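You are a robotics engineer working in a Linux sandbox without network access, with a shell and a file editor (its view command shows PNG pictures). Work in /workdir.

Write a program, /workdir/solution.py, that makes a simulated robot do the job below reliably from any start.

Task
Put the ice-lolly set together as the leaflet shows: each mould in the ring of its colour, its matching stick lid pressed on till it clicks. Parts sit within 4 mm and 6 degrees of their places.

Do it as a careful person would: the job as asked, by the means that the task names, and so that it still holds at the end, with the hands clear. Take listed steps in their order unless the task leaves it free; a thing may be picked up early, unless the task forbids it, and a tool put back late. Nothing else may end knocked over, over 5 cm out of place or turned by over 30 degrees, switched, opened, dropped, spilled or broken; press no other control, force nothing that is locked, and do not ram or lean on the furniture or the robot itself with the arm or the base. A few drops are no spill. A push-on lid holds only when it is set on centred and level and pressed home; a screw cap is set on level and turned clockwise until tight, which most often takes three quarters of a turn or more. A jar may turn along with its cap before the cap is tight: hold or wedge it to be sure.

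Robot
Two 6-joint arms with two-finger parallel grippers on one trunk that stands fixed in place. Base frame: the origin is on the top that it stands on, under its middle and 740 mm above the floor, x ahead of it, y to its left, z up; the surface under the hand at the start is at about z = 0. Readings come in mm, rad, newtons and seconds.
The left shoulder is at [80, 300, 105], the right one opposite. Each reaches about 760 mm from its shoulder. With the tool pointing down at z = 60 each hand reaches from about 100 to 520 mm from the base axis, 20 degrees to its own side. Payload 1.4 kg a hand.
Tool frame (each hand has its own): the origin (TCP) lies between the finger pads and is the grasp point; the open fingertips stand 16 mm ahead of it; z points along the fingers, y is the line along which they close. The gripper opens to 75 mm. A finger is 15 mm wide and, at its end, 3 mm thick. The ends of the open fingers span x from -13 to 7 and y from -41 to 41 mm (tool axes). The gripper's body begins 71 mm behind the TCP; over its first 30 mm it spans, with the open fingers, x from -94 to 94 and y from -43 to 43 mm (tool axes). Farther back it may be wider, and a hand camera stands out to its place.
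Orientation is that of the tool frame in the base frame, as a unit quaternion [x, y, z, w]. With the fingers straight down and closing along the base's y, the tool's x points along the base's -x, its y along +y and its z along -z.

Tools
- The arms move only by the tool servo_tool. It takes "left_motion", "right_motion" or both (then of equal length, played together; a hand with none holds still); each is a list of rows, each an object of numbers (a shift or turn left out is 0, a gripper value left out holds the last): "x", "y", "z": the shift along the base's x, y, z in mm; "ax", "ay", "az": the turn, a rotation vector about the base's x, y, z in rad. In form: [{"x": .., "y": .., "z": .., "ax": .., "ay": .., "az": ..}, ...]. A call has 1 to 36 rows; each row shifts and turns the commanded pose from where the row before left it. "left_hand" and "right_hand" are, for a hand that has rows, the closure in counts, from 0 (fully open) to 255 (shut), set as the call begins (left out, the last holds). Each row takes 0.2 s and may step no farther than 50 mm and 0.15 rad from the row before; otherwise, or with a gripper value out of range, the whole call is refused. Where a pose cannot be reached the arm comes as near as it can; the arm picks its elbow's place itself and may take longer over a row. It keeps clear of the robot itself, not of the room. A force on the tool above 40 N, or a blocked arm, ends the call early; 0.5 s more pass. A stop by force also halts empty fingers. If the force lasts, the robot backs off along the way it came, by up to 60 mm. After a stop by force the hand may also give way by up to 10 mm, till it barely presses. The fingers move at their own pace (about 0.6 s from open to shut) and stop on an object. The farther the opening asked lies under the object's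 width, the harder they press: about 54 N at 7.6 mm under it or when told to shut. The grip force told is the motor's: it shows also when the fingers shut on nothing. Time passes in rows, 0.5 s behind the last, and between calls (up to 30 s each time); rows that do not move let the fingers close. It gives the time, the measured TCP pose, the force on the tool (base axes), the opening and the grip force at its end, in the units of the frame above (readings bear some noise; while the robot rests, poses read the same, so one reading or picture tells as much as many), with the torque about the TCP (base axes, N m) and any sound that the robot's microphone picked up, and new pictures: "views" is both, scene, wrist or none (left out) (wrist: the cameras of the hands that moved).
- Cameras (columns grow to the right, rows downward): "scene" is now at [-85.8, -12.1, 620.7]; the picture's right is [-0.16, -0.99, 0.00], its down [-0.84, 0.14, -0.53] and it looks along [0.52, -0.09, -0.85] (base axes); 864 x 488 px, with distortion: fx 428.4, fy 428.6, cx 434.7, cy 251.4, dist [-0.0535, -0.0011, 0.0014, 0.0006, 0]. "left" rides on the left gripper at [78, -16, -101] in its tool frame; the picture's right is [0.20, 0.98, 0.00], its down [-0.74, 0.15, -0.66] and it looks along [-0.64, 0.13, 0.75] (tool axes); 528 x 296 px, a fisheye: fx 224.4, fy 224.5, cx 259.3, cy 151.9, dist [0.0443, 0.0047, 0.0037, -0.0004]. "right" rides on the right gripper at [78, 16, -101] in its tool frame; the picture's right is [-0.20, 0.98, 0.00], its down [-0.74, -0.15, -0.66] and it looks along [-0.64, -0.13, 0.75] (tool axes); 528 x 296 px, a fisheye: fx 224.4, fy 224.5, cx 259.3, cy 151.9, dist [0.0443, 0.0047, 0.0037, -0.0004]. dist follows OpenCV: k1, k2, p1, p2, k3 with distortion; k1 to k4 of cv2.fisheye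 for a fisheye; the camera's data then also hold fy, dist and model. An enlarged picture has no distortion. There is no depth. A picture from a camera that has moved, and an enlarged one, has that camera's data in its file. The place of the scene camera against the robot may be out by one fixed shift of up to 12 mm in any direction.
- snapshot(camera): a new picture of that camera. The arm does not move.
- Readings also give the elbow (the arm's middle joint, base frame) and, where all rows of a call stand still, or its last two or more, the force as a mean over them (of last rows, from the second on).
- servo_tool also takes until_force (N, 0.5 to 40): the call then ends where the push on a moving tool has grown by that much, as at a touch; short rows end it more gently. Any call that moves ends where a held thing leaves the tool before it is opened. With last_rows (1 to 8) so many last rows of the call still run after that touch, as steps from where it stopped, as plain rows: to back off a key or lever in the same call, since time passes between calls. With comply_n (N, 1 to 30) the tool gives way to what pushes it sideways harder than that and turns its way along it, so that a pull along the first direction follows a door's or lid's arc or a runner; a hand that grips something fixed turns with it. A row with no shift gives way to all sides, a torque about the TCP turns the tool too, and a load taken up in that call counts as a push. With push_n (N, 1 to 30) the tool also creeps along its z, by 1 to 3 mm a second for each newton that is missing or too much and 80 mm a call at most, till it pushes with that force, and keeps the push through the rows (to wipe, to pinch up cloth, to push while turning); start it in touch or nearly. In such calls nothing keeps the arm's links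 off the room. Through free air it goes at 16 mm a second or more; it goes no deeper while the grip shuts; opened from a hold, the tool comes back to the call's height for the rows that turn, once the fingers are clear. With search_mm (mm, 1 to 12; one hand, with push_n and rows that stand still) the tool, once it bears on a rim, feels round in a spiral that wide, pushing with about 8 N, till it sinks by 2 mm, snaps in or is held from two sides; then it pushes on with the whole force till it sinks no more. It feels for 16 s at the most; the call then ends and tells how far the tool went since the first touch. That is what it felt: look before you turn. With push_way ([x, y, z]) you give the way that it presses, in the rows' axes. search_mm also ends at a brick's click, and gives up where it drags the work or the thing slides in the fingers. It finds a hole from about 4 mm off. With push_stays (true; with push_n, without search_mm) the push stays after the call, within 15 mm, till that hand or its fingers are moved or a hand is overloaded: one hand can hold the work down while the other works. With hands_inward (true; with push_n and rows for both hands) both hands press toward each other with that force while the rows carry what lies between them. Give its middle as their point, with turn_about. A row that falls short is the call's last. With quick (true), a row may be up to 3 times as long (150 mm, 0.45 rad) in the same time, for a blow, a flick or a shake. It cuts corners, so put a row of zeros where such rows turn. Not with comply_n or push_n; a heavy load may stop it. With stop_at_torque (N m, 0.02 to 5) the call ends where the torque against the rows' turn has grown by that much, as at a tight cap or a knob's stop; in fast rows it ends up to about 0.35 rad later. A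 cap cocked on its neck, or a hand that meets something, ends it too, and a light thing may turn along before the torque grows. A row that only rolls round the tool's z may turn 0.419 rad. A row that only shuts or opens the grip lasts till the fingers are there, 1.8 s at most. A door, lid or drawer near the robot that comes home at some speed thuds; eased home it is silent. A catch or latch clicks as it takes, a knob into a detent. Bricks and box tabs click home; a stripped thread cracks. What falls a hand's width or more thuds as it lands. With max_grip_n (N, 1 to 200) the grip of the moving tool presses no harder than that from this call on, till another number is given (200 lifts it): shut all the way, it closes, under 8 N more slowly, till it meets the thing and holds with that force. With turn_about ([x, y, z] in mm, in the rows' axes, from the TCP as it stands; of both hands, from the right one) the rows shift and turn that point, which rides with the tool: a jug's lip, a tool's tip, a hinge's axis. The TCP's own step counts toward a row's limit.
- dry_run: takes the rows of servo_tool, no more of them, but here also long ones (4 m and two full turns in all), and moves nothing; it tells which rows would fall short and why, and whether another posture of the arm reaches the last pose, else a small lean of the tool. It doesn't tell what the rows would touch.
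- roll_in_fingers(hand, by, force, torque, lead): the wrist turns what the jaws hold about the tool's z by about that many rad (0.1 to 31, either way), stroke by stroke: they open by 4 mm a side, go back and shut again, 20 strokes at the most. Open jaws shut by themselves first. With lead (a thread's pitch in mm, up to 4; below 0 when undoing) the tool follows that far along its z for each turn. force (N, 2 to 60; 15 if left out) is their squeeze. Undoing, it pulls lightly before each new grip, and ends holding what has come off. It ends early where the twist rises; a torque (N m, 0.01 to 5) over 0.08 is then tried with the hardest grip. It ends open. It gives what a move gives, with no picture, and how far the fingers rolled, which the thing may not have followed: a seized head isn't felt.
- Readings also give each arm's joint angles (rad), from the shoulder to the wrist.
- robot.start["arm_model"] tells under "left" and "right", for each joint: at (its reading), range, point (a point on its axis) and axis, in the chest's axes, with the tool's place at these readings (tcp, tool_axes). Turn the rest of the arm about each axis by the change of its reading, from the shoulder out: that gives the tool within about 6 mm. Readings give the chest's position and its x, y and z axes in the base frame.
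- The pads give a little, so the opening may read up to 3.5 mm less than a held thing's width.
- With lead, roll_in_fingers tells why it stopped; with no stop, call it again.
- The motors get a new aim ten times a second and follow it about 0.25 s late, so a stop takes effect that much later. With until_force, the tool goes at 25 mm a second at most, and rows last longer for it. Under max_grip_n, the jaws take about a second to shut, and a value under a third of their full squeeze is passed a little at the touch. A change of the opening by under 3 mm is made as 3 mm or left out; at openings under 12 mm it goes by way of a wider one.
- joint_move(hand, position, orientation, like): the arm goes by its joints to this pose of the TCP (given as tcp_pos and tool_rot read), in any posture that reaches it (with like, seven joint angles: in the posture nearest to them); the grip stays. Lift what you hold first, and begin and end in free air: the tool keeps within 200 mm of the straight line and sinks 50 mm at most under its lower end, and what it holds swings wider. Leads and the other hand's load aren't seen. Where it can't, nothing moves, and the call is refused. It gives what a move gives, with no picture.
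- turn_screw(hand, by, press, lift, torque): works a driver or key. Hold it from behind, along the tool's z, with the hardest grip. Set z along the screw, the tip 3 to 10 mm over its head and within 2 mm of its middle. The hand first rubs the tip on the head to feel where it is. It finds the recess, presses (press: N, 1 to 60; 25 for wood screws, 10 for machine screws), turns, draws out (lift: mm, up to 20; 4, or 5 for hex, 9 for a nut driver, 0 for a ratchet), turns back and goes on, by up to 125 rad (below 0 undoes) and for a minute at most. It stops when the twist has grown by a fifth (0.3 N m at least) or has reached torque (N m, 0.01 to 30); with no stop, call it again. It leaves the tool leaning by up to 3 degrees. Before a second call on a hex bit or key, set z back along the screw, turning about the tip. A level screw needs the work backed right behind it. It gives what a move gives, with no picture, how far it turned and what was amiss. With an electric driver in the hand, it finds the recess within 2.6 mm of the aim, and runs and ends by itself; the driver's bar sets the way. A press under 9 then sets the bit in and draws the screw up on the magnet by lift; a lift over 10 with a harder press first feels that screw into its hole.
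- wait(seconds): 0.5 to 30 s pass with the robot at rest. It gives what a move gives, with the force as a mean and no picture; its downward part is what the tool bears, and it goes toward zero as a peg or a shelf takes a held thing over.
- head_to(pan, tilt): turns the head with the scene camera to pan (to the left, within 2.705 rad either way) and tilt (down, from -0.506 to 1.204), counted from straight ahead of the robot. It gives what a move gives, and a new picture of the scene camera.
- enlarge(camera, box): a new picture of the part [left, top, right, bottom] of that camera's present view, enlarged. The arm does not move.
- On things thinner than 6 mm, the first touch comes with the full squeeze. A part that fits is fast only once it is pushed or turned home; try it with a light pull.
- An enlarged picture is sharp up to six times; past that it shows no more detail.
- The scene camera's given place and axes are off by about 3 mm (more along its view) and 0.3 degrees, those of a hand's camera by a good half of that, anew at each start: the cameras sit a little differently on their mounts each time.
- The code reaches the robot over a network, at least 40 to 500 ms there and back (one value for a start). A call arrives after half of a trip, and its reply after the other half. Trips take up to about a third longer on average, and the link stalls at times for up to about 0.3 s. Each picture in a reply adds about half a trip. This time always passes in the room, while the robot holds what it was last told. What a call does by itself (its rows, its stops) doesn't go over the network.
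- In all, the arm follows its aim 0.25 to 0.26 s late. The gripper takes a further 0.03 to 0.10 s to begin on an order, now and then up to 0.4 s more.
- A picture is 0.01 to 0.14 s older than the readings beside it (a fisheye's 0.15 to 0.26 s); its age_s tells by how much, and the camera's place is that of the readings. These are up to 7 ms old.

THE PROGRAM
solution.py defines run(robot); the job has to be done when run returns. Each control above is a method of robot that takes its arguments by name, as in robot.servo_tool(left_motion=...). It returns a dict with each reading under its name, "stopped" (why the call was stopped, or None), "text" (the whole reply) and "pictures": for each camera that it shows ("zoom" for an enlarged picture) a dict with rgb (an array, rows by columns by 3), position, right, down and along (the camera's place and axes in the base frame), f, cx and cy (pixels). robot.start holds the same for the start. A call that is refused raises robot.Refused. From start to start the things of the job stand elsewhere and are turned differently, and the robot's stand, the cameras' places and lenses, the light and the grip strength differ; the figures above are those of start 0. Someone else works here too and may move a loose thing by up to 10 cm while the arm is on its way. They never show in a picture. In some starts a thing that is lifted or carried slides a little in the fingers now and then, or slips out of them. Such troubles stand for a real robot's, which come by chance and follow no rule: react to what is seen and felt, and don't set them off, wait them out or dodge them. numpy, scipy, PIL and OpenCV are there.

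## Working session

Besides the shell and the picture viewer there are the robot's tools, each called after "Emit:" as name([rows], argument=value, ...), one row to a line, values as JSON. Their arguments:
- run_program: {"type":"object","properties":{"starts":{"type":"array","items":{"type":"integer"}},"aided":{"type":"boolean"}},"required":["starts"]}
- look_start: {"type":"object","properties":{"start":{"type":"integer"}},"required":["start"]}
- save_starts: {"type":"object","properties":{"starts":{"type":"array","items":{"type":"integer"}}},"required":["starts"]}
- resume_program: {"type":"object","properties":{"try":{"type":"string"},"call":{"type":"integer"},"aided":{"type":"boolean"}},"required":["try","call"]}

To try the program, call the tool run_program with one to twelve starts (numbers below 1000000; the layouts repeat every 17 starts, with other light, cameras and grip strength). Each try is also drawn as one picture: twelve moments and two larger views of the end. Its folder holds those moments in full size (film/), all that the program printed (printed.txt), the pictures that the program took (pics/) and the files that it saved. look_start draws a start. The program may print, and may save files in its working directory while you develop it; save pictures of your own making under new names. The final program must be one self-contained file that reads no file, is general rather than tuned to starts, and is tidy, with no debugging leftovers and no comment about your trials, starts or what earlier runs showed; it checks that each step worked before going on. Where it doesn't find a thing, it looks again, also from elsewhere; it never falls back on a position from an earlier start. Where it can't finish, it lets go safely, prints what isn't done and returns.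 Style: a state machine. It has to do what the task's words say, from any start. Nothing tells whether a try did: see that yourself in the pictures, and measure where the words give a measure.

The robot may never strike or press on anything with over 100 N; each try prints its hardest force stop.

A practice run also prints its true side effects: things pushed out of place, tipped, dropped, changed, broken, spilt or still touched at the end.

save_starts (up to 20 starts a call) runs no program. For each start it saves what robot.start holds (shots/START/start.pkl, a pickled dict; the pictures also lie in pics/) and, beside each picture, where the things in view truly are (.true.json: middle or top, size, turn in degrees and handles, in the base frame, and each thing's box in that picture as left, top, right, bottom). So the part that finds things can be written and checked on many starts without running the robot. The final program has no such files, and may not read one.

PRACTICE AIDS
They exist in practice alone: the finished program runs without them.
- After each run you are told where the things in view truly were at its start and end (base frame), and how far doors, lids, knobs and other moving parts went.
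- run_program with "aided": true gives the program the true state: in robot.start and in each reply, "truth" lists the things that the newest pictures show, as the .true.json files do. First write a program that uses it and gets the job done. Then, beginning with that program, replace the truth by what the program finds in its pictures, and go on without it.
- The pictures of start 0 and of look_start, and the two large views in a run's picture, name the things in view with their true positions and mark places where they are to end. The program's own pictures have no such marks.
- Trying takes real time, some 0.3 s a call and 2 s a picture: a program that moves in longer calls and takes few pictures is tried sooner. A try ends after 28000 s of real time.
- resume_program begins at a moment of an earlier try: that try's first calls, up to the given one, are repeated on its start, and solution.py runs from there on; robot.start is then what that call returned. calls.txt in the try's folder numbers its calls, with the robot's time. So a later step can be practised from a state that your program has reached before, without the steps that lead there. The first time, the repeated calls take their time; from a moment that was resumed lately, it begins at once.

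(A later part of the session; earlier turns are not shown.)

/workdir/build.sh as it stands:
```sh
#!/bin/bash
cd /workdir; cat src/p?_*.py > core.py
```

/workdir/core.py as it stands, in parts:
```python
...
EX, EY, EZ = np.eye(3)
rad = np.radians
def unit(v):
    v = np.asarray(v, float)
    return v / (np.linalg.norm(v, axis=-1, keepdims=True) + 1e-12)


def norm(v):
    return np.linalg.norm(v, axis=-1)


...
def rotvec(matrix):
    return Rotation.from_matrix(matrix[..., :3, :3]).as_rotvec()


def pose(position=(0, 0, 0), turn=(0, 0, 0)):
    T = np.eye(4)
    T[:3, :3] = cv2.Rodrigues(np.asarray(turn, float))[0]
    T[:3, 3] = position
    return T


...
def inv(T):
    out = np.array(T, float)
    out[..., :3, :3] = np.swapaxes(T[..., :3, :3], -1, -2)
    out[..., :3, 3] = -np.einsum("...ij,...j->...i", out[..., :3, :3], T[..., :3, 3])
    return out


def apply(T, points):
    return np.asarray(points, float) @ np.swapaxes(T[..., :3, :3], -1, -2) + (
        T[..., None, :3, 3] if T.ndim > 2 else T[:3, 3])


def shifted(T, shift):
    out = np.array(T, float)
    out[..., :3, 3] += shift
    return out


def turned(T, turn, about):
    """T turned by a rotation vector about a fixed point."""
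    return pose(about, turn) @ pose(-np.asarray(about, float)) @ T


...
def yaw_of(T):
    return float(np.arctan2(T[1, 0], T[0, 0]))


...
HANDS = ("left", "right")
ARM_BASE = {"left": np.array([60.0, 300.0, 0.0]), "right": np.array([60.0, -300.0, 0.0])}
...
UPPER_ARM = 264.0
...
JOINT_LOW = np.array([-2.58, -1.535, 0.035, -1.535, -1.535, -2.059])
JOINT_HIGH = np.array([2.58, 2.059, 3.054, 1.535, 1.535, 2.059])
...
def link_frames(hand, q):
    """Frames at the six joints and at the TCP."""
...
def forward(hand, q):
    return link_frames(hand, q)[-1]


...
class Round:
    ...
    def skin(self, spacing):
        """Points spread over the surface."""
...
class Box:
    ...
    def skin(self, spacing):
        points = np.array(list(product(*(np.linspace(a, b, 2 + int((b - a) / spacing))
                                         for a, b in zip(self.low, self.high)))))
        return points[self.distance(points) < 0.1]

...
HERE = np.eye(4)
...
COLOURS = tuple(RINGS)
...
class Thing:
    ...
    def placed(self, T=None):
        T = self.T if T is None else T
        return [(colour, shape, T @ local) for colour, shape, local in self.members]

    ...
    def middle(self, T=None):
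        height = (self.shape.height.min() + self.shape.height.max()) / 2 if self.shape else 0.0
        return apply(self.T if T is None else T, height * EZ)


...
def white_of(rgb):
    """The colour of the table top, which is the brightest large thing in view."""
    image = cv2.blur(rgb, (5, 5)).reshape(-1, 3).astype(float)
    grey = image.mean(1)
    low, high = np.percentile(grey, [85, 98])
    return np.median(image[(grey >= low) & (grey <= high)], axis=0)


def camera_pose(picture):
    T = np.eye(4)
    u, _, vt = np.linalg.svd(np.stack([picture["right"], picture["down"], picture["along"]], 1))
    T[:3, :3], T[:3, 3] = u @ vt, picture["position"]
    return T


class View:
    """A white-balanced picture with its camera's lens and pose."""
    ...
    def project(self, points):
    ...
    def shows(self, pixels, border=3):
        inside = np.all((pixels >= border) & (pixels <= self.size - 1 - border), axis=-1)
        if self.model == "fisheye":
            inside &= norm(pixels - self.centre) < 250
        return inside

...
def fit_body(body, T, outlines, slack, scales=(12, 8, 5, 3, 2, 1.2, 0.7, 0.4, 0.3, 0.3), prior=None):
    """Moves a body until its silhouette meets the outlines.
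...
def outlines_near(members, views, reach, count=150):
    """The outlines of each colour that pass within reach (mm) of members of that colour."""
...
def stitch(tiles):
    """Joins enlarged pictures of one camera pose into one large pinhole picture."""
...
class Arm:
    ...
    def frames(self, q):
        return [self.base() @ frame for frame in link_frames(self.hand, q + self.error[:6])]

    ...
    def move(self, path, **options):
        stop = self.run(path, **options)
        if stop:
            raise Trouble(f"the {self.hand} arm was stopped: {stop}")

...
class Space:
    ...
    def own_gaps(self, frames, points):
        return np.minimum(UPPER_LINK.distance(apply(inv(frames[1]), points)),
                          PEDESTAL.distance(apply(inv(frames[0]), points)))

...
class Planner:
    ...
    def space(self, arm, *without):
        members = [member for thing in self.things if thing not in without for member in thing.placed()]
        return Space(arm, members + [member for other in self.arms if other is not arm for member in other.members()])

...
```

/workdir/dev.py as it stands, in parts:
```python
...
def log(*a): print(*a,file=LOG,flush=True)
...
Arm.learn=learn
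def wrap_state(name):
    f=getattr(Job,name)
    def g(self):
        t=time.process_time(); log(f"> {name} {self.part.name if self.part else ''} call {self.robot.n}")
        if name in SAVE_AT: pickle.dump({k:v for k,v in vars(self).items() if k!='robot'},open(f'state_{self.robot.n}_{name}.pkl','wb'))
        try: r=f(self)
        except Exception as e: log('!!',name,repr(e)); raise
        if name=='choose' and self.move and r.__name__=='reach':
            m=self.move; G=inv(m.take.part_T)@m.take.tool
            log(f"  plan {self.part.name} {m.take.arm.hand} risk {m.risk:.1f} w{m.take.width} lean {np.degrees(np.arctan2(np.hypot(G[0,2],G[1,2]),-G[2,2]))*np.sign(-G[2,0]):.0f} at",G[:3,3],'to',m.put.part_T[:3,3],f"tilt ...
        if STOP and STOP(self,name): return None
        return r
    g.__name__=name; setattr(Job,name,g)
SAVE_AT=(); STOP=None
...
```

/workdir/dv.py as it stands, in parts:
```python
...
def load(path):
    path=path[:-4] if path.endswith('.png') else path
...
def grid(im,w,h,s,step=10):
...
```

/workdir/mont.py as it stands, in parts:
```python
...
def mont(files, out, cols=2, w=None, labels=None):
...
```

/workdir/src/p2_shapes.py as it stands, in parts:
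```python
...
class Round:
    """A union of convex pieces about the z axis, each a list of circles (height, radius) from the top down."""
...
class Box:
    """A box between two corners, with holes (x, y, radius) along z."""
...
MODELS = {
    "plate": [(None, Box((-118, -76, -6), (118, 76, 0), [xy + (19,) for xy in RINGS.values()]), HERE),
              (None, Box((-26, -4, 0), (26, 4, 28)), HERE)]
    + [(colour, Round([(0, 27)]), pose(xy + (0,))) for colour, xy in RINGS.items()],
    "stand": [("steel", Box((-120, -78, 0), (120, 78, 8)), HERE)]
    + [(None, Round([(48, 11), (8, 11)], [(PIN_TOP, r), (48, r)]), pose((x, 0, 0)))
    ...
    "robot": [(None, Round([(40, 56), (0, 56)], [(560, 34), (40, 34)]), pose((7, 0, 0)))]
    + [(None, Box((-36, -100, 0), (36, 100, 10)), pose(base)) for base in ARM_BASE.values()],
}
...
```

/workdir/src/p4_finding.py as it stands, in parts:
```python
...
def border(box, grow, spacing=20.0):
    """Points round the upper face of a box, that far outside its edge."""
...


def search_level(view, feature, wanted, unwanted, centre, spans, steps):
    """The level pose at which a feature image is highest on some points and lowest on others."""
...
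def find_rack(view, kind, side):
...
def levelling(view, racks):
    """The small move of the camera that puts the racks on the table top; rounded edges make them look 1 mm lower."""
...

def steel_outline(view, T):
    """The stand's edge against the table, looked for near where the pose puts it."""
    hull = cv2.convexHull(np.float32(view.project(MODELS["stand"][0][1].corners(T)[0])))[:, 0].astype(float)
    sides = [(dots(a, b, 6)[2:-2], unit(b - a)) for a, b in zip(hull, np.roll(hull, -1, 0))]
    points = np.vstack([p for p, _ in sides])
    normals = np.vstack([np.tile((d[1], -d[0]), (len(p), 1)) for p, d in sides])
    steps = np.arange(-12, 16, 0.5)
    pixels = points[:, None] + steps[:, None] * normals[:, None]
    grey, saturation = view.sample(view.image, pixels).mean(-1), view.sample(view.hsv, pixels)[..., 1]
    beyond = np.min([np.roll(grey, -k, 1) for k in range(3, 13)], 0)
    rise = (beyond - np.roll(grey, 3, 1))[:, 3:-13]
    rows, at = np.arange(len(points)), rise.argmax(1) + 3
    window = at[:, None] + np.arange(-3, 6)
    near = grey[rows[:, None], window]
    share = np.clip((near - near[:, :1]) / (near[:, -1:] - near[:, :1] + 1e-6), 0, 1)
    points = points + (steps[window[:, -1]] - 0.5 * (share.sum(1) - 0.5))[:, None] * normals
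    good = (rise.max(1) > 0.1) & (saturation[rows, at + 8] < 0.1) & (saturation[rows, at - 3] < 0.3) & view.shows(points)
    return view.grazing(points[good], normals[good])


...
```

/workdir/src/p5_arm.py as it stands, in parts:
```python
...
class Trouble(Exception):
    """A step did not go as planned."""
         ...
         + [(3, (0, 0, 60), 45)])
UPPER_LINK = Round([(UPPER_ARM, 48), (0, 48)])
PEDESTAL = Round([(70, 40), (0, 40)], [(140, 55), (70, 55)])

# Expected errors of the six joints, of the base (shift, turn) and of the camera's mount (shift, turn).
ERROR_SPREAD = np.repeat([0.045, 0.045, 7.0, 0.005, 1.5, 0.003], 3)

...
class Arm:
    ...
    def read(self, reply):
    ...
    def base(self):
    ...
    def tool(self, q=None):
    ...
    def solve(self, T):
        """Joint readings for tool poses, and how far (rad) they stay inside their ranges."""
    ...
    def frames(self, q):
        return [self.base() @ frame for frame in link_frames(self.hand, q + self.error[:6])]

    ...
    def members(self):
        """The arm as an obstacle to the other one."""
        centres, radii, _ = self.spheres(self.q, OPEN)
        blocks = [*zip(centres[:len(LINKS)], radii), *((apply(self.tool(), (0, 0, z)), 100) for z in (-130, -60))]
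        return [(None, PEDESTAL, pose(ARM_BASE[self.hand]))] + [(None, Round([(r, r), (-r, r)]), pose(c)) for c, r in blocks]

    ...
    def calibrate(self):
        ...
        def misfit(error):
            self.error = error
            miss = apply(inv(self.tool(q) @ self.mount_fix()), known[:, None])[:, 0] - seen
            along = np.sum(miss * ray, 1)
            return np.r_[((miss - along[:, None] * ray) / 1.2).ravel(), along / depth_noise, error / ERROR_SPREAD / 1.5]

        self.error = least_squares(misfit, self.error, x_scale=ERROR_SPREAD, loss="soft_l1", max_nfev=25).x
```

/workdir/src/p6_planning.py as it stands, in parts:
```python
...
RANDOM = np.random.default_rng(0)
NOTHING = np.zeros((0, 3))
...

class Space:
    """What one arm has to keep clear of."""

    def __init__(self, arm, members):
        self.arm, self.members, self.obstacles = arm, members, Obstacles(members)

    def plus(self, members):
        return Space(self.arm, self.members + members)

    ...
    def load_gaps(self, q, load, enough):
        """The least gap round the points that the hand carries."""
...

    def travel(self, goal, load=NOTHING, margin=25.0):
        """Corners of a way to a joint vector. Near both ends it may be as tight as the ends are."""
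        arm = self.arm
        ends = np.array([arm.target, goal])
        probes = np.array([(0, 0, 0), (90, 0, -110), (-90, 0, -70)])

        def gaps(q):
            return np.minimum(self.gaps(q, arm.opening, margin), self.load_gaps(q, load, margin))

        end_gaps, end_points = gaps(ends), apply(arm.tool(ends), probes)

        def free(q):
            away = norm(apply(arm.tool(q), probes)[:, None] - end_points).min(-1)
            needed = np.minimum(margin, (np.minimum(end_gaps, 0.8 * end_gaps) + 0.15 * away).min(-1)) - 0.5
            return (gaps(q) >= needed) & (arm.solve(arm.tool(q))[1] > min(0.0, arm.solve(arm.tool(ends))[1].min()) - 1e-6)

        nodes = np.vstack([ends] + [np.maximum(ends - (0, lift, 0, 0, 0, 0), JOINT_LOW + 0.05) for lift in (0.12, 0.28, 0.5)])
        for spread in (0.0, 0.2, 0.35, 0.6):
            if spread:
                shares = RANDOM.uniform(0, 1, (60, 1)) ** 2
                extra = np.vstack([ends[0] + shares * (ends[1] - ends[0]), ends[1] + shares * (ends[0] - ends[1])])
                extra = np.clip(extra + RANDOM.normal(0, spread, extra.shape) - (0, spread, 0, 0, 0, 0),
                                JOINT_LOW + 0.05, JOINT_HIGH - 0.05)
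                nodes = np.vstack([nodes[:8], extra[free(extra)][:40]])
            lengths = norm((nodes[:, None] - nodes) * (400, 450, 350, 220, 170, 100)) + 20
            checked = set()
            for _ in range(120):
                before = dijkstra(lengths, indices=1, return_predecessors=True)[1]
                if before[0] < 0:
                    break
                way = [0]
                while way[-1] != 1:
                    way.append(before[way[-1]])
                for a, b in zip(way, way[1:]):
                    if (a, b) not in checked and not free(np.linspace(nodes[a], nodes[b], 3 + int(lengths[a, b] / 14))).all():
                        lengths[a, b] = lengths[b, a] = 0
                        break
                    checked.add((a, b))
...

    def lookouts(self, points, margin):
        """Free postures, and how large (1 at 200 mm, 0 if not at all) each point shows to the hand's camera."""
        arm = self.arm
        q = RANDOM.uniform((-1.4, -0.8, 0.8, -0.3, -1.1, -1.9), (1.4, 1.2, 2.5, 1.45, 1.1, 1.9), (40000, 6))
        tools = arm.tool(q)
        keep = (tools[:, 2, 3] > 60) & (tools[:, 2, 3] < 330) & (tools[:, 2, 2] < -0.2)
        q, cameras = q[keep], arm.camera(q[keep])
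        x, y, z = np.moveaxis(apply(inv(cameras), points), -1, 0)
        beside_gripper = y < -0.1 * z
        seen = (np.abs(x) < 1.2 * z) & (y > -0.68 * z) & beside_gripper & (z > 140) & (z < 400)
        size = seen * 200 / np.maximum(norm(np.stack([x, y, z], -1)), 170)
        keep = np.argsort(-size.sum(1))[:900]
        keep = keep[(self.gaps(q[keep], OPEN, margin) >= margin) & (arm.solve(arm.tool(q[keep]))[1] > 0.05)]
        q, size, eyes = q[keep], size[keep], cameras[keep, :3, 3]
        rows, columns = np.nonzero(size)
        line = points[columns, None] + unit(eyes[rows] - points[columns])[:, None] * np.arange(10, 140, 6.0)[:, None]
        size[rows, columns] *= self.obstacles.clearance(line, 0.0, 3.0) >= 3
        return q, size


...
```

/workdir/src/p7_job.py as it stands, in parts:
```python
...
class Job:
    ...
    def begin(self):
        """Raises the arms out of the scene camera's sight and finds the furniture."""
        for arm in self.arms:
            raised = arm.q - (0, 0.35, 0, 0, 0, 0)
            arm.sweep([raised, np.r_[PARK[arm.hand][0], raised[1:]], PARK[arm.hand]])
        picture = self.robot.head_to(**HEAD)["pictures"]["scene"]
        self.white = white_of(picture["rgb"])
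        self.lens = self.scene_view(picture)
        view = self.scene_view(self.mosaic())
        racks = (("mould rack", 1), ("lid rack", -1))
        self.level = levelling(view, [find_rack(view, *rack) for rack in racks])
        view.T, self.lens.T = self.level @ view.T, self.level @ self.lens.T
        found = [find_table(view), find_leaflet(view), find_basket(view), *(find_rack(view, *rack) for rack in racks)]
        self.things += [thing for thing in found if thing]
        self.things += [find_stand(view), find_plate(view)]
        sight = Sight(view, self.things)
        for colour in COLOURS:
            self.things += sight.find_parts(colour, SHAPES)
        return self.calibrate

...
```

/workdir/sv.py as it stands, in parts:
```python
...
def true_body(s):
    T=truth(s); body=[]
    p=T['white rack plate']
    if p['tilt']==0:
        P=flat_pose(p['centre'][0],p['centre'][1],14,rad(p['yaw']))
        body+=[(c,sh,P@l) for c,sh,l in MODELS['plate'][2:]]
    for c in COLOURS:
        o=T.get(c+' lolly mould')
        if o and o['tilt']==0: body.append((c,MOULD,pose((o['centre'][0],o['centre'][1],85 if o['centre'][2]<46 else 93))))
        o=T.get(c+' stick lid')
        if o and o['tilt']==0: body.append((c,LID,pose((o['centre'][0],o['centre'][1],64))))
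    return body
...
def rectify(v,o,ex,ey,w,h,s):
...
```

```bash
cd /workdir && cat > cal4.py <<'E'
from sv import *
import os
def tname(k,c): return {'plate':'white rack plate'}.get(k) or f"{c} {'lolly mould' if k=='mould' else 'stick lid'}"
def prep(s):
    data,th,arms,level,tr=pickle.load(open(f'runs/012_start{s}/data.pkl','rb'))
    things=[Thing(k,T,c) for k,c,T,sure in th if sure and k in('plate','mould','lid')]
    A=np.array([t.middle()+(11*EZ if t.kind=='plate' else 0) for t in things]); B=np.array([tr[tname(t.kind,t.colour)]['centre'] for t in things])
    R=Rotation.align_vectors(B-B.mean(0),A-A.mean(0))[0]; D=pose(B.mean(0)-R.apply(A.mean(0)),R.as_rotvec())
    print(s,'world->true',D[:3,3],np.degrees(R.as_rotvec()),'rms',(apply(D,A)-B).std(0))
    for t,a,b in zip(things,A,B): t.T=shifted(D@t.T,0.7*(b-apply(D,a)))
    members=[m for t in things for m in t.placed() if m[0] in COLOURS]
    out=[]
    for h,q,prev,p,C in data:
        v=View(p,arms[h][0],D@C); eye=pose(v.T[:3,3])
        ms=[m for m in members if 90<apply(inv(v.T),m[2][:3,3])[2] and norm(m[2][:3,3]-v.T[:3,3])<450]
        f=fit_body([(c,sh,inv(eye)@T) for c,sh,T in ms],eye,outlines_near(ms,[v],8),np.repeat([10,.05],3),(5,3,2,1.5,1,1,.7,.7))
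        out.append((h,q,prev,eye@inv(f.T)@v.T,f.information,f.count,inv(forward(h,q))@camera_pose(p)))
    return out
if not os.path.exists('cal4.pkl'): pickle.dump({s:prep(s) for s in (3,14,15)},open('cal4.pkl','wb'))
D=pickle.load(open('cal4.pkl','rb'))
def torques(h,q):
    F=link_frames(h,q); ms=[(1,(0,0,130),1.2),(2,(-50,0,120),1.1),(3,(0,0,40),.4),(5,(0,0,50),.9)]
    out=np.zeros_like(q); ax=[2,1,1,1,0,2]
    for j in range(6):
        for k,c,m in ms:
            if k>=j: out[:,j]+=np.sum(np.cross(F[k][:,:3,:]@(*c,1)-F[j][:,:3,3],(0,0,-9.81e-3*m))*F[j][:,:3,ax[j]],1)
    return out
for s in D:
  for h in HANDS:
    d=[x for x in D[s] if x[0]==h]; q,prev,C,I,n,M=(np.array([x[k] for x in d]) for k in range(1,7))
    W=np.array([np.linalg.cholesky(np.linalg.inv(4*np.linalg.inv(i)+np.diag(np.repeat([.5,.002],3))**2)).T for i in I]); tau=torques(h,q); sg=np.sign(q-prev)
    for name,use in (('const',()),('grav',(0,)),('lash',(1,)),('scale',(2,)),('all',(0,1,2))):
        def diff(e):
            qq=q+e[:6]+(0 in use)*tau*e[18:24]+(1 in use)*sg*e[24:30]+(2 in use)*q*e[30:36]
            P=shifted(turned(HERE,e[9:12],ARM_BASE[h]),e[6:9])@forward(h,qq)@M@pose(e[12:15],e[15:18])
            return np.c_[P[:,:3,3]-C[:,:3,3],rotvec(P@inv(C))],P
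        S=np.r_[np.repeat([.045,.045,1.5,.002,1.2,.003],3),.01,.01,.01,.03,.03,.03,[.01]*12]
        r=least_squares(lambda e:np.r_[np.einsum('nij,nj->ni',W,diff(e)[0]).ravel(),e/S],np.zeros(36),x_scale=S)
        e=r.x; x,P=diff(e); tcp=norm(apply(P,np.array([[0,0,170.]]))-apply(C,np.array([[0,0,170.]])))[:,0]
        print(s,h[0],f'{name:5} cost {r.cost:4.0f} at170 med {np.median(tcp):.1f} max {tcp.max():.1f} rot {np.degrees(np.median(norm(x[:,3:]))):.2f}',np.degrees(e[:6]).round(1),e[6:9].round(1),e[12:15].round(1),*[np.degrees(e[18+6*k:24+6*k]).round(2) for k in use if len(use)==1])
E
OMP_NUM_THREADS=1 python3 cal4.py
```

```text
3 world->true [  2.8  -10.63   0.6 ] [0.04 0.03 0.2 ] rms [0.3  0.33 0.15]
14 world->true [  8.84 -10.94   0.07] [ 0.03 -0.03 -0.35] rms [0.23 0.33 0.21]
15 world->true [14.82 -2.06 -1.34] [ 0.07 -0.22  0.21] rms [0.66 0.82 0.24]
3 l const cost   79 at170 med 1.5 max 5.0 rot 0.45 [ 0.8  0.3  0.4 -0.8  2.7 -2.8] [-0.7  4.7  0.3] [-0.8  1.6 -1. ]
3 l grav  cost   51 at170 med 1.4 max 4.5 rot 0.31 [ 0.8 -0.5  0.5 -0.9  2.7 -2.8] [0.1 4.2 0.6] [-1.2  1.1 -0.1] [-0.    0.07  0.04  0.35  0.85  0.  ]
3 l lash  cost   60 at170 med 1.3 max 4.5 rot 0.41 [ 0.7  0.3  0.4 -0.9  2.6 -2.9] [-0.8  5.1  0.7] [-0.7  1.7 -0.9] [-0.11  0.03 -0.02 -0.08 -0.07 -0.1 ]
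3 l scale cost   47 at170 med 1.3 max 4.7 rot 0.32 [ 0.8 -0.1  0.7 -0.2  2.7 -2.8] [-0.5  4.3  0.2] [-1.1  0.7  0.1] [-0.08  0.36 -0.1  -0.39 -0.35 -0.05]
3 l all   cost   39 at170 med 1.3 max 4.6 rot 0.30 [ 0.8 -0.5  0.6 -0.5  2.8 -2.8] [-0.4  4.4  0.7] [-1.   0.8  0.2]
3 r const cost  155 at170 med 1.4 max 3.4 rot 0.40 [-1.   0.2  0.3  3.4 -2.9  3.7] [15.  -4.5 -5.4] [-0.2  1.  -1.5]
3 r grav  cost  119 at170 med 1.3 max 3.0 rot 0.38 [-1.1 -0.2  0.6  2.8 -2.9  3.5] [15.2 -3.8 -2.7] [-0.   0.6 -0.7] [0.   0.06 0.03 0.67 0.59 0.  ]
3 r lash  cost  135 at170 med 1.1 max 3.7 rot 0.33 [-0.9  0.2  0.3  3.3 -2.9  3.7] [15.  -4.5 -5.2] [-0.2  1.1 -1.5] [-0.13  0.13 -0.01  0.02 -0.08 -0.01]
3 r scale cost  133 at170 med 1.3 max 3.5 rot 0.42 [-1.   0.2  0.4  4.  -2.9  3.6] [14.7 -4.2 -5.4] [-0.2  0.9 -0.9] [-0.12  0.17 -0.15 -0.45 -0.15  0.01]
3 r all   cost  107 at170 med 1.2 max 3.5 rot 0.33 [-1.  -0.   0.7  2.8 -2.9  3.5] [14.8 -4.1 -2.4] [-0.1  0.8 -0.6]
14 l const cost  119 at170 med 1.8 max 5.4 rot 0.53 [ 0.8  1.  -0.2 -2.3  2.3 -1.6] [-7.7  4.6  1.3] [-0.1  0.3 -1.6]
14 l grav  cost  105 at170 med 1.6 max 6.0 rot 0.45 [ 0.8  0.5 -1.1 -2.3  2.3 -1.5] [-7.7  3.9  1.8] [-0.2 -0.3 -0.5] [-0.    0.05  0.2   0.08  0.6   0.  ]
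14 l lash  cost  108 at170 med 1.8 max 5.3 rot 0.49 [ 0.7  1.1 -0.3 -2.3  2.3 -1.6] [-8.1  5.   1.5] [ 0.   0.  -1.4] [-0.12  0.04  0.03  0.02 -0.09 -0.05]
14 l scale cost  106 at170 med 1.8 max 6.0 rot 0.47 [ 0.9  0.6 -0.1 -1.9  2.3 -1.5] [-7.5  3.7  1.3] [-0.2 -0.1 -0.8] [ 0.06  0.38 -0.01 -0.3  -0.11 -0.03]
14 l all   cost   87 at170 med 2.0 max 5.8 rot 0.46 [ 1.   0.1 -0.  -1.3  2.3 -1.5] [-7.2  3.4  0.5] [-0.2  0.2 -1. ]
14 r const cost  127 at170 med 1.4 max 3.8 rot 0.46 [-0.1  0.7  0.4  0.6 -0.1 -1.6] [ 5.8  0.6 -3.2] [ 0.1  1.  -0.4]
14 r grav  cost   90 at170 med 1.0 max 4.0 rot 0.37 [-0.2  0.2 -0.2  0.3 -0.1 -1.8] [ 5.7  1.4 -0.7] [0.  0.1 0.6] [-0.    0.06  0.19  0.41  0.69  0.  ]
14 r lash  cost  101 at170 med 1.1 max 4.3 rot 0.42 [ 0.   0.8  0.2  0.7 -0.  -1.5] [ 5.3  0.3 -3.3] [-0.   0.6 -0.1] [-0.19  0.02 -0.01 -0.02 -0.06 -0.14]
14 r scale cost   94 at170 med 1.1 max 4.6 rot 0.39 [-0.   0.6  0.4  1.1 -0.  -1.7] [ 5.5  1.  -2.9] [ 0.  -0.   0.1] [-0.1   0.31 -0.09 -0.33 -0.23 -0.14]
14 r all   cost   71 at170 med 0.9 max 4.3 rot 0.41 [-0.1  0.3 -0.5  0.  -0.1 -1.7] [ 5.3  1.  -1. ] [-0.1  0.   0.5]
15 l const cost   82 at170 med 1.8 max 4.1 rot 0.48 [ 0.6  0.7 -0.   0.9  1.7  1.1] [3.6 1.6 0.2] [-0.2 -0.2 -3.5]
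15 l grav  cost   53 at170 med 1.7 max 4.0 rot 0.37 [ 0.6  0.3 -0.1  0.7  1.7  1.1] [3.8 1.3 0.8] [-0.2 -1.1 -2.4] [0.   0.05 0.04 0.5  0.7  0.  ]
15 l lash  cost   64 at170 med 1.9 max 4.2 rot 0.45 [ 0.6  0.7 -0.   0.9  1.7  1.1] [ 3.6  1.4 -0.1] [-0.1 -0.4 -3.5] [-0.06  0.06 -0.04 -0.08  0.01 -0.12]
15 l scale cost   56 at170 med 1.8 max 4.4 rot 0.37 [0.6 0.6 0.1 1.5 1.7 1.1] [ 3.2  1.3 -0.2] [-0.  -1.2 -2.6] [-0.07  0.13 -0.14 -0.4  -0.18 -0.07]
15 l all   cost   47 at170 med 1.6 max 4.0 rot 0.34 [ 0.6  0.3 -0.2  0.7  1.7  1.1] [3.5 1.5 0.5] [-0.1 -1.3 -2.5]
15 r const cost  106 at170 med 1.4 max 3.6 rot 0.39 [-0.4  0.2  0.3  3.4 -1.7  5.6] [13.2 -7.2 -1.9] [ 1.6 -0.9  2.5]
15 r grav  cost  102 at170 med 1.2 max 3.3 rot 0.40 [-0.4  0.   0.3  3.2 -1.7  5.6] [13.6 -7.1 -1.4] [ 1.6 -1.1  2.5] [0.   0.03 0.01 0.2  0.13 0.  ]
15 r lash  cost  102 at170 med 1.1 max 3.6 rot 0.40 [-0.4  0.2  0.3  3.3 -1.7  5.6] [13.2 -7.2 -2. ] [ 1.6 -0.9  2.2] [-0.06  0.06  0.01 -0.01 -0.   -0.06]
15 r scale cost  100 at170 med 1.2 max 3.2 rot 0.38 [-0.4  0.2  0.4  3.5 -1.7  5.6] [13.6 -7.2 -2.1] [ 1.6 -1.1  2.1] [-0.06  0.1  -0.08 -0.13 -0.03 -0.07]
15 r all   cost   97 at170 med 1.1 max 3.5 rot 0.37 [-0.4  0.1  0.2  2.8 -1.7  5.6] [13.5 -7.2 -1. ] [ 1.6 -1.1  2.3]
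```

```bash
cd /workdir && python3 - <<'E'
p='src/p5_arm.py'; s=open(p).read()
s=s.replace("ERROR_SPREAD = np.repeat([0.045, 0.045, 7.0, 0.005, 1.5, 0.003], 3)","ERROR_SPREAD = np.r_[np.repeat([0.015, 0.045], 3), 11.0, 11.0, 4.0, np.repeat([0.003, 1.0, 0.003], 3)]")
s=s.replace('''            return np.r_[((miss - along[:, None] * ray) / 1.2).ravel(), along / depth_noise, error / ERROR_SPREAD / 1.5]

        self.error = least_squares(misfit, self.error, x_scale=ERROR_SPREAD, loss="soft_l1", max_nfev=25).x''','''            miss = np.c_[(miss - along[:, None] * ray) / 1.5, along / depth_noise]
            return np.r_[(miss / (1 + norm(miss)[:, None] ** 2 / 2) ** 0.25).ravel(), error / ERROR_SPREAD]

        self.error = least_squares(misfit, self.error, x_scale=ERROR_SPREAD, max_nfev=25).x''')
open(p,'w').write(s)
p='src/p6_planning.py'; s=open(p).read()
old=s[s.index('    def travel('):s.index('    def lookouts(')]
new='''    def travel(self, goal, load=NOTHING, margin=25.0):
        """Corners of a way to a joint vector. Near both ends it may be as tight as the ends are."""
        arm = self.arm
        ends = np.array([arm.target, goal])
        probes = np.array([(0, 0, 0), (90, 0, -110), (-90, 0, -70)])

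        def gaps(q):
            return np.minimum(self.gaps(q, arm.opening, margin), self.load_gaps(q, load, margin))

        end_gaps, end_points = gaps(ends), apply(arm.tool(ends), probes)
        end_gaps, least_room = np.minimum(end_gaps, 0.8 * end_gaps), min(0.0, arm.solve(arm.tool(ends))[1].min())

        def free(q):
            tools = arm.tool(q)
            away = norm(apply(tools, probes)[:, None] - end_points).min(-1)
            needed = np.minimum(share * margin, (end_gaps + 0.15 * share ** 2 * away).min(-1)) - 0.5
            return (gaps(q) >= needed) & (arm.solve(tools)[1] > least_room - 1e-6)

        raised = np.vstack([ends - (0, lift, 0, 0, 0, 0) for lift in (0, 0.12, 0.28, 0.5)])
        for share, spread in ((1.0, 0.0), (1.0, 0.25), (0.7, 0.15), (0.7, 0.5), (0.45, 0.15), (0.45, 0.35)):
            shares = RANDOM.uniform(0, 1, (80 if spread else 0, 1)) ** 2
            nodes = np.vstack([a + shares * (b - a) for a, b in (ends, ends[::-1])])
            nodes = nodes + spread * (RANDOM.normal(0, 1, nodes.shape) - (0, 0.7, 0, 0, 0, 0))
            nodes = np.clip(RANDOM.permutation(nodes), JOINT_LOW + 0.05, JOINT_HIGH - 0.05)
            way = shortest_way(np.vstack([raised, nodes[free(nodes)][:40]]) if spread else raised, free)
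            if way is not None:
                return way
        raise Trouble(f"the {arm.hand} arm finds no free way")

'''
s=s.replace(old,new)
s=s.replace('''class Space:''','''def shortest_way(nodes, free):
    """The nodes on the shortest free way from the first joint vector to the second, or None."""
    lengths = norm((nodes[:, None] - nodes) * (400, 450, 350, 220, 170, 100)) + 20
    checked = set()
    for _ in range(200):
        before = dijkstra(lengths, indices=1, return_predecessors=True)[1]
        if before[0] < 0:
            break
        way = [0]
        while way[-1] != 1:
            way.append(before[way[-1]])
        for a, b in zip(way, way[1:]):
            if (a, b) not in checked and not free(np.linspace(nodes[a], nodes[b], 3 + int(lengths[a, b] / 12))).all():
                lengths[a, b] = lengths[b, a] = 0
                break
            checked.add((a, b))
        else:
            return nodes[way[1:]]
    return None


class Space:''')
open(p,'w').write(s)
p='dev.py'; s=open(p).read()
s=s.replace("""        if name in SAVE_AT: pickle.dump({k:v for k,v in vars(self).items() if k!='robot'},open(f'state_{self.robot.n}_{name}.pkl','wb'))
""","""        if name in SAVE_AT: dump(self,f'state_{self.robot.n}_{name}.pkl')
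""").replace("except Exception as e: log('!!',name,repr(e)); raise","except Exception as e: log('!!',name,repr(e)); dump(self,f'trouble_{self.robot.n}.pkl'); raise")
s=s.replace("def wrap_state(name):","""class Pk(pickle.Pickler):
    def persistent_id(s,o): return 'robot' if isinstance(o,Proxy) else None
def dump(job,f): Pk(open(f,'wb')).dump(job)
def wrap_state(name):""")
open(p,'w').write(s)
open('dv.py','a').write('''def undump(f,robot=None):
    import pickle
    class U(pickle.Unpickler):
        def persistent_load(s,p): return robot
    return U(open(f,'rb')).load()
''')
E
./build.sh; cat > solution.py <<'E'
import sys; sys.path.insert(0,'/workdir')
import dev
dev.STOP=lambda job,name: name=='release' and len(job.seated)>=2
def run(robot): dev.run(robot)
E
cat > lg.sh <<'E'
#!/bin/bash
# lg.sh run start : log without plain moves
grep -v "^   #.*rows {} .*gap [0-9.]* *$" /workdir/runs/$1_start$2/log.txt | cut -c1-${3:-230}
E
chmod +x lg.sh
```

```text
(no output)
```

Emit:
run_program(starts=[3], aided=true)

```text
start 3: the program ran to its end; ended at 121 s after 47 calls; force stops 0; side effects: lo plate is still touched; picture: runs/013_start3/film.png
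truly, at the start (base frame, mm): steel lolly stand middle [351.0, -1.0, 34.0], turned 169.0 degrees; white rack plate middle [204.0, -303.0, 25.0], turned -90.0 degrees; green lolly mould middle [451.0, 339.0, 51.0], turned -43.0 degrees; purple lolly mould middle [456.0, 230.0, 51.0], turned 78.0 degrees; orange lolly mould middle [419.0, 161.0, 51.0], turned -140.0 degrees; yellow lolly mould middle [189.0, 376.0, 51.0], turned 124.0 degrees; red lolly mould middle [175.0, 234.0, 51.0], turned -69.0 degrees; blue lolly mould middle [280.0, 195.0, 51.0], turned -90.0 degrees; blue stick lid middle [445.0, -156.0, 24.0], turned 114.0 degrees; yellow stick lid middle [573.0, -418.0, 24.0], turned -109.0 degrees; red stick lid middle [404.0, -399.0, 56.0], turned -100.0 degrees; orange stick lid middle [357.0, -229.0, 56.0], turned -100.0 degrees; green stick lid middle [343.0, -308.0, 56.0], turned -100.0 degrees; purple stick lid middle [330.0, -386.0, 56.0], turned -100.0 degrees; right mould board middle [297.0, -300.0, 32.0], turned -100.0 degrees; left mould board middle [325.0, 275.0, 22.0], turned -90.0 degrees
truly, at the end (base frame, mm): steel lolly stand middle [351.0, -1.0, 34.0], turned 169.0 degrees; white rack plate middle [206.0, -303.0, 59.0], turned -90.0 degrees; green lolly mould middle [451.0, 339.0, 51.0], turned -43.0 degrees; purple lolly mould middle [456.0, 230.0, 51.0], turned 78.0 degrees; orange lolly mould middle [419.0, 161.0, 51.0], turned -140.0 degrees; yellow lolly mould middle [189.0, 376.0, 51.0], turned 124.0 degrees; red lolly mould middle [175.0, 234.0, 51.0], turned -69.0 degrees; blue lolly mould middle [280.0, 195.0, 51.0], turned -90.0 degrees; blue stick lid middle [445.0, -156.0, 24.0], turned 114.0 degrees; yellow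 stick lid middle [573.0, -418.0, 24.0], turned -109.0 degrees; red stick lid middle [404.0, -399.0, 56.0], turned -100.0 degrees; orange stick lid middle [357.0, -229.0, 56.0], turned -100.0 degrees; green stick lid middle [343.0, -308.0, 56.0], turned -100.0 degrees; purple stick lid middle [330.0, -386.0, 56.0], turned -100.0 degrees; right mould board middle [297.0, -300.0, 32.0], turned -100.0 degrees
carry: the right arm finds no free way
calls 47 seated 0 troubles 1 real 76s cpu 15s
```

```bash
cd /workdir && cat > t_dbg.py <<'E'
from sv import *
from dv import undump
J=undump(glob.glob('runs/013_start3/trouble*')[0]); a=J.arm; sp=J.planner.space(a,J.part); st=J.move.put
L=apply(J.hold,J.part.skin()); g=a.solve(shifted(st.tool,st.loaded[-1]))[0]; print(a.target,g,a.error[6:9])
for lift in (0,.12,.28,.5):
    E=np.array([a.target,g])-(0,lift,0,0,0,0); print(lift,sp.gaps(E,a.opening,50),sp.load_gaps(E,L,50),sp.own_gaps(a.frames(E),apply(a.tool(E),L)).min(1),a.solve(a.tool(E))[1])
E=np.linspace(a.target,g,12)-(0,.12,0,0,0,0);print(sp.gaps(E,a.opening,50),'\n',sp.load_gaps(E,L,50),'\n',sp.own_gaps(a.frames(E),apply(a.tool(E),L)).min(1))
E
python3 t_dbg.py
```

```text
[-0.16 -0.52  2.4   1.29 -0.34 -1.83] [0.89 0.44 1.33 1.11 0.39 0.97] [10.34  6.07 -5.65]
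0 [32.14 50.  ] [13.15 14.  ] [ 13.15 202.99] [0.22 0.39]
0.12 [31.1 50. ] [ 9.28 50.  ] [ 11.01 202.99] [0.13 0.39]
0.28 [30.96 50.  ] [11.16 50.  ] [ 11.16 202.99] [0.   0.39]
0.5 [32.14 50.  ] [17.75 50.  ] [ 17.75 202.99] [-0.19  0.39]
[31.1 50.  50.  50.  50.  50.  50.  50.  50.  50.  50.  50. ] 
 [ 9.28 13.38  2.82 -3.67 -5.76  4.2  14.64 26.26 34.38 50.   50.   50.  ] 
 [ 11.01  13.38  20.96  14.37   9.16  14.84  49.84  83.5  101.17 117.28 153.46 202.99]
```

```bash
cd /workdir && python3 - <<'E'
p='src/p6_planning.py'; s=open(p).read()
old=s[s.index('        raised = np.vstack([ends - '):s.index('        raise Trouble(f"the {arm.hand} arm finds no free way")')]
new='''        def inside(q):
            return np.clip(q, JOINT_LOW + 0.04, JOINT_HIGH - 0.04)

        lifted = [inside(arm.solve(shifted(arm.tool(ends), height * EZ))[0]) for height in (30, 65, 110, 170)]
        raised = np.vstack([ends, *lifted, *(inside(ends - (0, turn, 0, 0, 0, 0)) for turn in (0.15, 0.4))])
        for share, spread in ((1.0, 0.0), (1.0, 0.25), (0.7, 0.12), (0.7, 0.5), (0.45, 0.12), (0.45, 0.35)):
            a, b = raised[RANDOM.integers(len(raised), size=(2, 160))]
            nodes = inside(a + RANDOM.uniform(0, 1, a.shape) ** 2 * (b - a) + RANDOM.normal(0, spread, a.shape))
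            way = shortest_way(np.vstack([raised, nodes[free(nodes)][:35]]) if spread else raised, free)
            if way is not None:
                return way
'''
s=s.replace(old,new)
open(p,'w').write(s)
E
./build.sh; cat >> t_dbg.py <<'E'
import time
for k in range(3):
    t=time.time(); w=sp.travel(g,L); print(w,time.time()-t)
E
python3 t_dbg.py | tail -14
```

```text
[-0.16 -0.52  2.4   1.29 -0.34 -1.83] [0.89 0.44 1.33 1.11 0.39 0.97] [10.34  6.07 -5.65]
0 [32.14 50.  ] [13.15 14.  ] [ 13.15 202.99] [0.22 0.39]
0.12 [31.1 50. ] [ 9.28 50.  ] [ 11.01 202.99] [0.13 0.39]
0.28 [30.96 50.  ] [11.16 50.  ] [ 11.16 202.99] [0.   0.39]
0.5 [32.14 50.  ] [17.75 50.  ] [ 17.75 202.99] [-0.19  0.39]
[31.1 50.  50.  50.  50.  50.  50.  50.  50.  50.  50.  50. ] 
 [ 9.28 13.38  2.82 -3.67 -5.76  4.2  14.64 26.26 34.38 50.   50.   50.  ] 
 [ 11.01  13.38  20.96  14.37   9.16  14.84  49.84  83.5  101.17 117.28 153.46 202.99]Traceback (most recent call last):
  File "/workdir/t_dbg.py", line 10, in <module>
    t=time.time(); w=sp.travel(g,L); print(w,time.time()-t)
                     ~~~~~~~~~^^^^^
  File "/workdir/core.py", line 1278, in travel
    raise Trouble(f"the {arm.hand} arm finds no free way")
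core.Trouble: the right arm finds no free way
```

```bash
cd /workdir && cat > t_dbg.py <<'E'
from sv import *
from dv import undump
J=undump(glob.glob('runs/013_start3/trouble*')[0]); a=J.arm; sp=J.planner.space(a,J.part); st=J.move.put
L=apply(J.hold,J.part.skin()); g=a.solve(shifted(st.tool,st.loaded[-1]))[0]
T=np.array([shifted(a.tool(a.target),h*EZ) for h in range(0,150,15)]); E,room=a.solve(T)
print(room,'\n',sp.gaps(E,a.opening,50),'\n',sp.load_gaps(E,L,50),'\n',sp.own_gaps(a.frames(E),apply(a.tool(E),L)).min(1),'\n',E)
E
python3 t_dbg.py
```

```text
[ 0.22  0.19  0.13  0.07  0.02 -0.04 -0.09 -0.15 -0.2  -0.25] 
 [32.14 39.63 44.71 50.   50.   50.   50.   50.   50.   50.  ] 
 [13.15 -0.4  -1.84 -1.84 -1.84 -6.45 -2.61  3.84  9.71 14.79] 
 [13.15 -0.4  -1.84 -1.84 -1.84 -6.45 -2.61  3.84  9.71 14.79] 
 [[-0.16 -0.52  2.4   1.29 -0.34 -1.83]
 [-0.16 -0.53  2.35  1.35 -0.34 -1.83]
 [-0.16 -0.52  2.29  1.41 -0.34 -1.83]
 [-0.16 -0.52  2.22  1.46 -0.34 -1.83]
 [-0.16 -0.51  2.16  1.52 -0.34 -1.83]
 [-0.16 -0.5   2.09  1.57 -0.34 -1.83]
 [-0.16 -0.48  2.02  1.63 -0.34 -1.83]
 [-0.16 -0.47  1.95  1.68 -0.34 -1.82]
 [-0.16 -0.45  1.88  1.73 -0.34 -1.82]
 [-0.16 -0.42  1.8   1.79 -0.34 -1.82]]
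```

```bash
cd /workdir && cat > t_dbg.py <<'E'
from sv import *
from dv import load,overlay,save,grid
from mont import mont
ims=[]
for s,D in ((3,(2.8,-10.6,.6)),(15,(14.8,-2.1,-1.3))):
    data,th,arms,level,tr=pickle.load(open(f'runs/012_start{s}/data.pkl','rb'))
    tiles=[load(f) for f in sorted(glob.glob(f'runs/012_start{s}/pics/*zoom*.png'))[:9]]
    m=stitch(tiles); v=View(m,white_of(m['rgb']),pose(D)@level@camera_pose(m))
    for y in (300,-300):
        im=rectify(v,(60,y,8),-EY,EX,260,180,2.4); ims.append(grid(im,260,180,2.4,20)[:,:,::-1])
    best=[]
    for h,q,prev,p,C in data:
        w=View(p,arms[h][0],pose(D)@C); c=np.array([60,-300,80.]); uv=w.project(c); d=unit(c-w.T[:3,3])
        if w.shows(uv,40) and uv[1]<150: best.append((abs(d[2]),w,d,q,h))
    best.sort(key=lambda b:b[0])
    for _,w,d,q,h in best[:2]:
        ex=unit(np.cross(d,EZ)); im=rectify(w,(60,-300,80),ex,EZ,260,180,2.4); ims.append(grid(np.clip(im*1.6,0,255).astype(np.uint8),260,180,2.4,20)[:,:,::-1]); print(h,d,q)
mont(ims,'v/a.png',4,480)
E
python3 t_dbg.py
```

```text
left [-0.68 -0.73 -0.07] [-1.04  0.9   0.8   1.15  0.89  0.81]
left [-0.25 -0.94 -0.22] [-0.75 -0.26  1.92  1.23  1.04  1.13]
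left [-0.62 -0.79 -0.06] [-0.48  0.46  1.4   1.45  1.03  1.89]
left [-0.23 -0.97 -0.09] [-0.78 -0.67  2.42  0.71  0.97  0.95]
```

View /workdir/v/a.png

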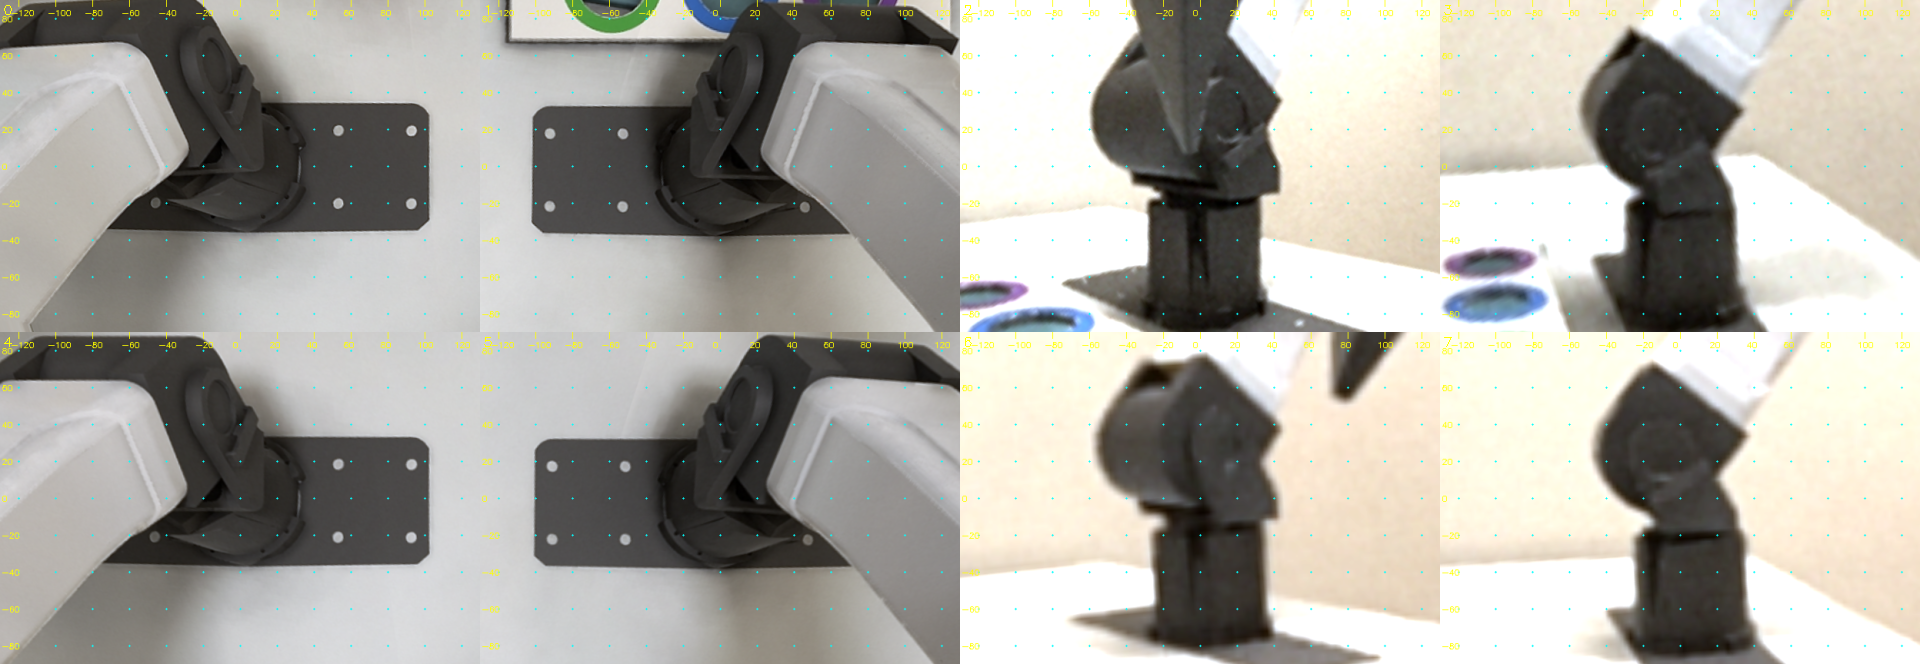

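```bash
cd /workdir && python3 - <<'E'
p='src/p5_arm.py'; s=open(p).read()
s=s.replace('''UPPER_LINK = Round([(UPPER_ARM, 48), (0, 48)])
PEDESTAL = Round([(70, 40), (0, 40)], [(140, 55), (70, 55)])''','''UPPER_LINK = Box((-31, -40, -31), (31, 40, UPPER_ARM))
PEDESTAL = Round([(80, 38), (0, 38)])''')
s=s.replace('''        return [self.base() @ frame for frame in link_frames(self.hand, q + self.error[:6])]''','''        """The frames of the links. The error of the base belongs to the hand's readings, not to the shoulder."""
        frames = link_frames(self.hand, q + self.error[:6])
        return frames[:2] + [self.base() @ frame for frame in frames[2:]]''')
s=s.replace("11.0, 11.0, 4.0,","9.0, 9.0, 4.0,")
s=s.replace('''        return [(None, PEDESTAL, pose(ARM_BASE[self.hand]))] + [(None, Round([(r, r), (-r, r)]), pose(c)) for c, r in blocks]''','''        blocks.append((ARM_BASE[self.hand] + 70 * EZ, 70))
        return [(None, Round([(r, r), (-r, r)]), pose(centre)) for centre, r in blocks]''')
open(p,'w').write(s)
p='src/p2_shapes.py'; s=open(p).read()
s=s.replace("Box((-36, -100, 0), (36, 100, 10))","Box((-36, -101, 0), (36, 101, 4))")
open(p,'w').write(s)
p='src/p4_finding.py'; s=open(p).read()
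s=s.replace('''def steel_outline(''','''def centring(view):
    """The small move of the camera that puts the arms' dark foot plates where they stand."""
    def rim(grow):
        points = np.vstack([apply(T, border(foot, grow, 8.0)) for _, foot, T in MODELS["robot"][1:]])
        return points[np.abs(points[:, 1]) < 255]

    dark = np.clip(0.8 - view.hsv[..., 2], 0, 0.4)
    return inv(search_level(view, dark, rim(-1.5), rim(1.5), (0, 0, 0), (22, 22, rad(0.8)), (2, 2, rad(0.4)))[0])


def steel_outline(''')
open(p,'w').write(s)
p='src/p7_job.py'; s=open(p).read()
s=s.replace('''        self.level = levelling(view, [find_rack(view, *rack) for rack in racks])
        view.T, self.lens.T = self.level @ view.T, self.level @ self.lens.T
''','''        told = view.T
        view.T = levelling(view, [find_rack(view, *rack) for rack in racks]) @ view.T
        view.T = centring(view) @ view.T
        self.level = view.T @ inv(told)
        self.lens.T = self.level @ self.lens.T
''')
open(p,'w').write(s)
E
./build.sh; cat > t_dbg.py <<'E'
from sv import *
from dv import load
for s,D in ((3,(2.8,-10.6,.6,.2)),(14,(8.8,-10.9,0,-.35)),(15,(14.8,-2.1,-1.3,.21))):
    data,th,arms,level,tr=pickle.load(open(f'runs/012_start{s}/data.pkl','rb'))
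    tiles=[load(f) for f in sorted(glob.glob(f'runs/012_start{s}/pics/*zoom*.png'))[:9]]
    m=stitch(tiles); v=View(m,white_of(m['rgb']),level@camera_pose(m)); C=centring(v); print(D,C[:3,3],np.degrees(yaw_of(C)))
E
python3 t_dbg.py
```

```text
(2.8, -10.6, 0.6, 0.2) [  3.29 -10.49  -0.  ] 0.20000000000000015
(8.8, -10.9, 0, -0.35) [  9.68 -10.32  -0.  ] -0.39999999999999986
(14.8, -2.1, -1.3, 0.21) [15.76 -1.96 -0.  ] 0.15000000000000016
```

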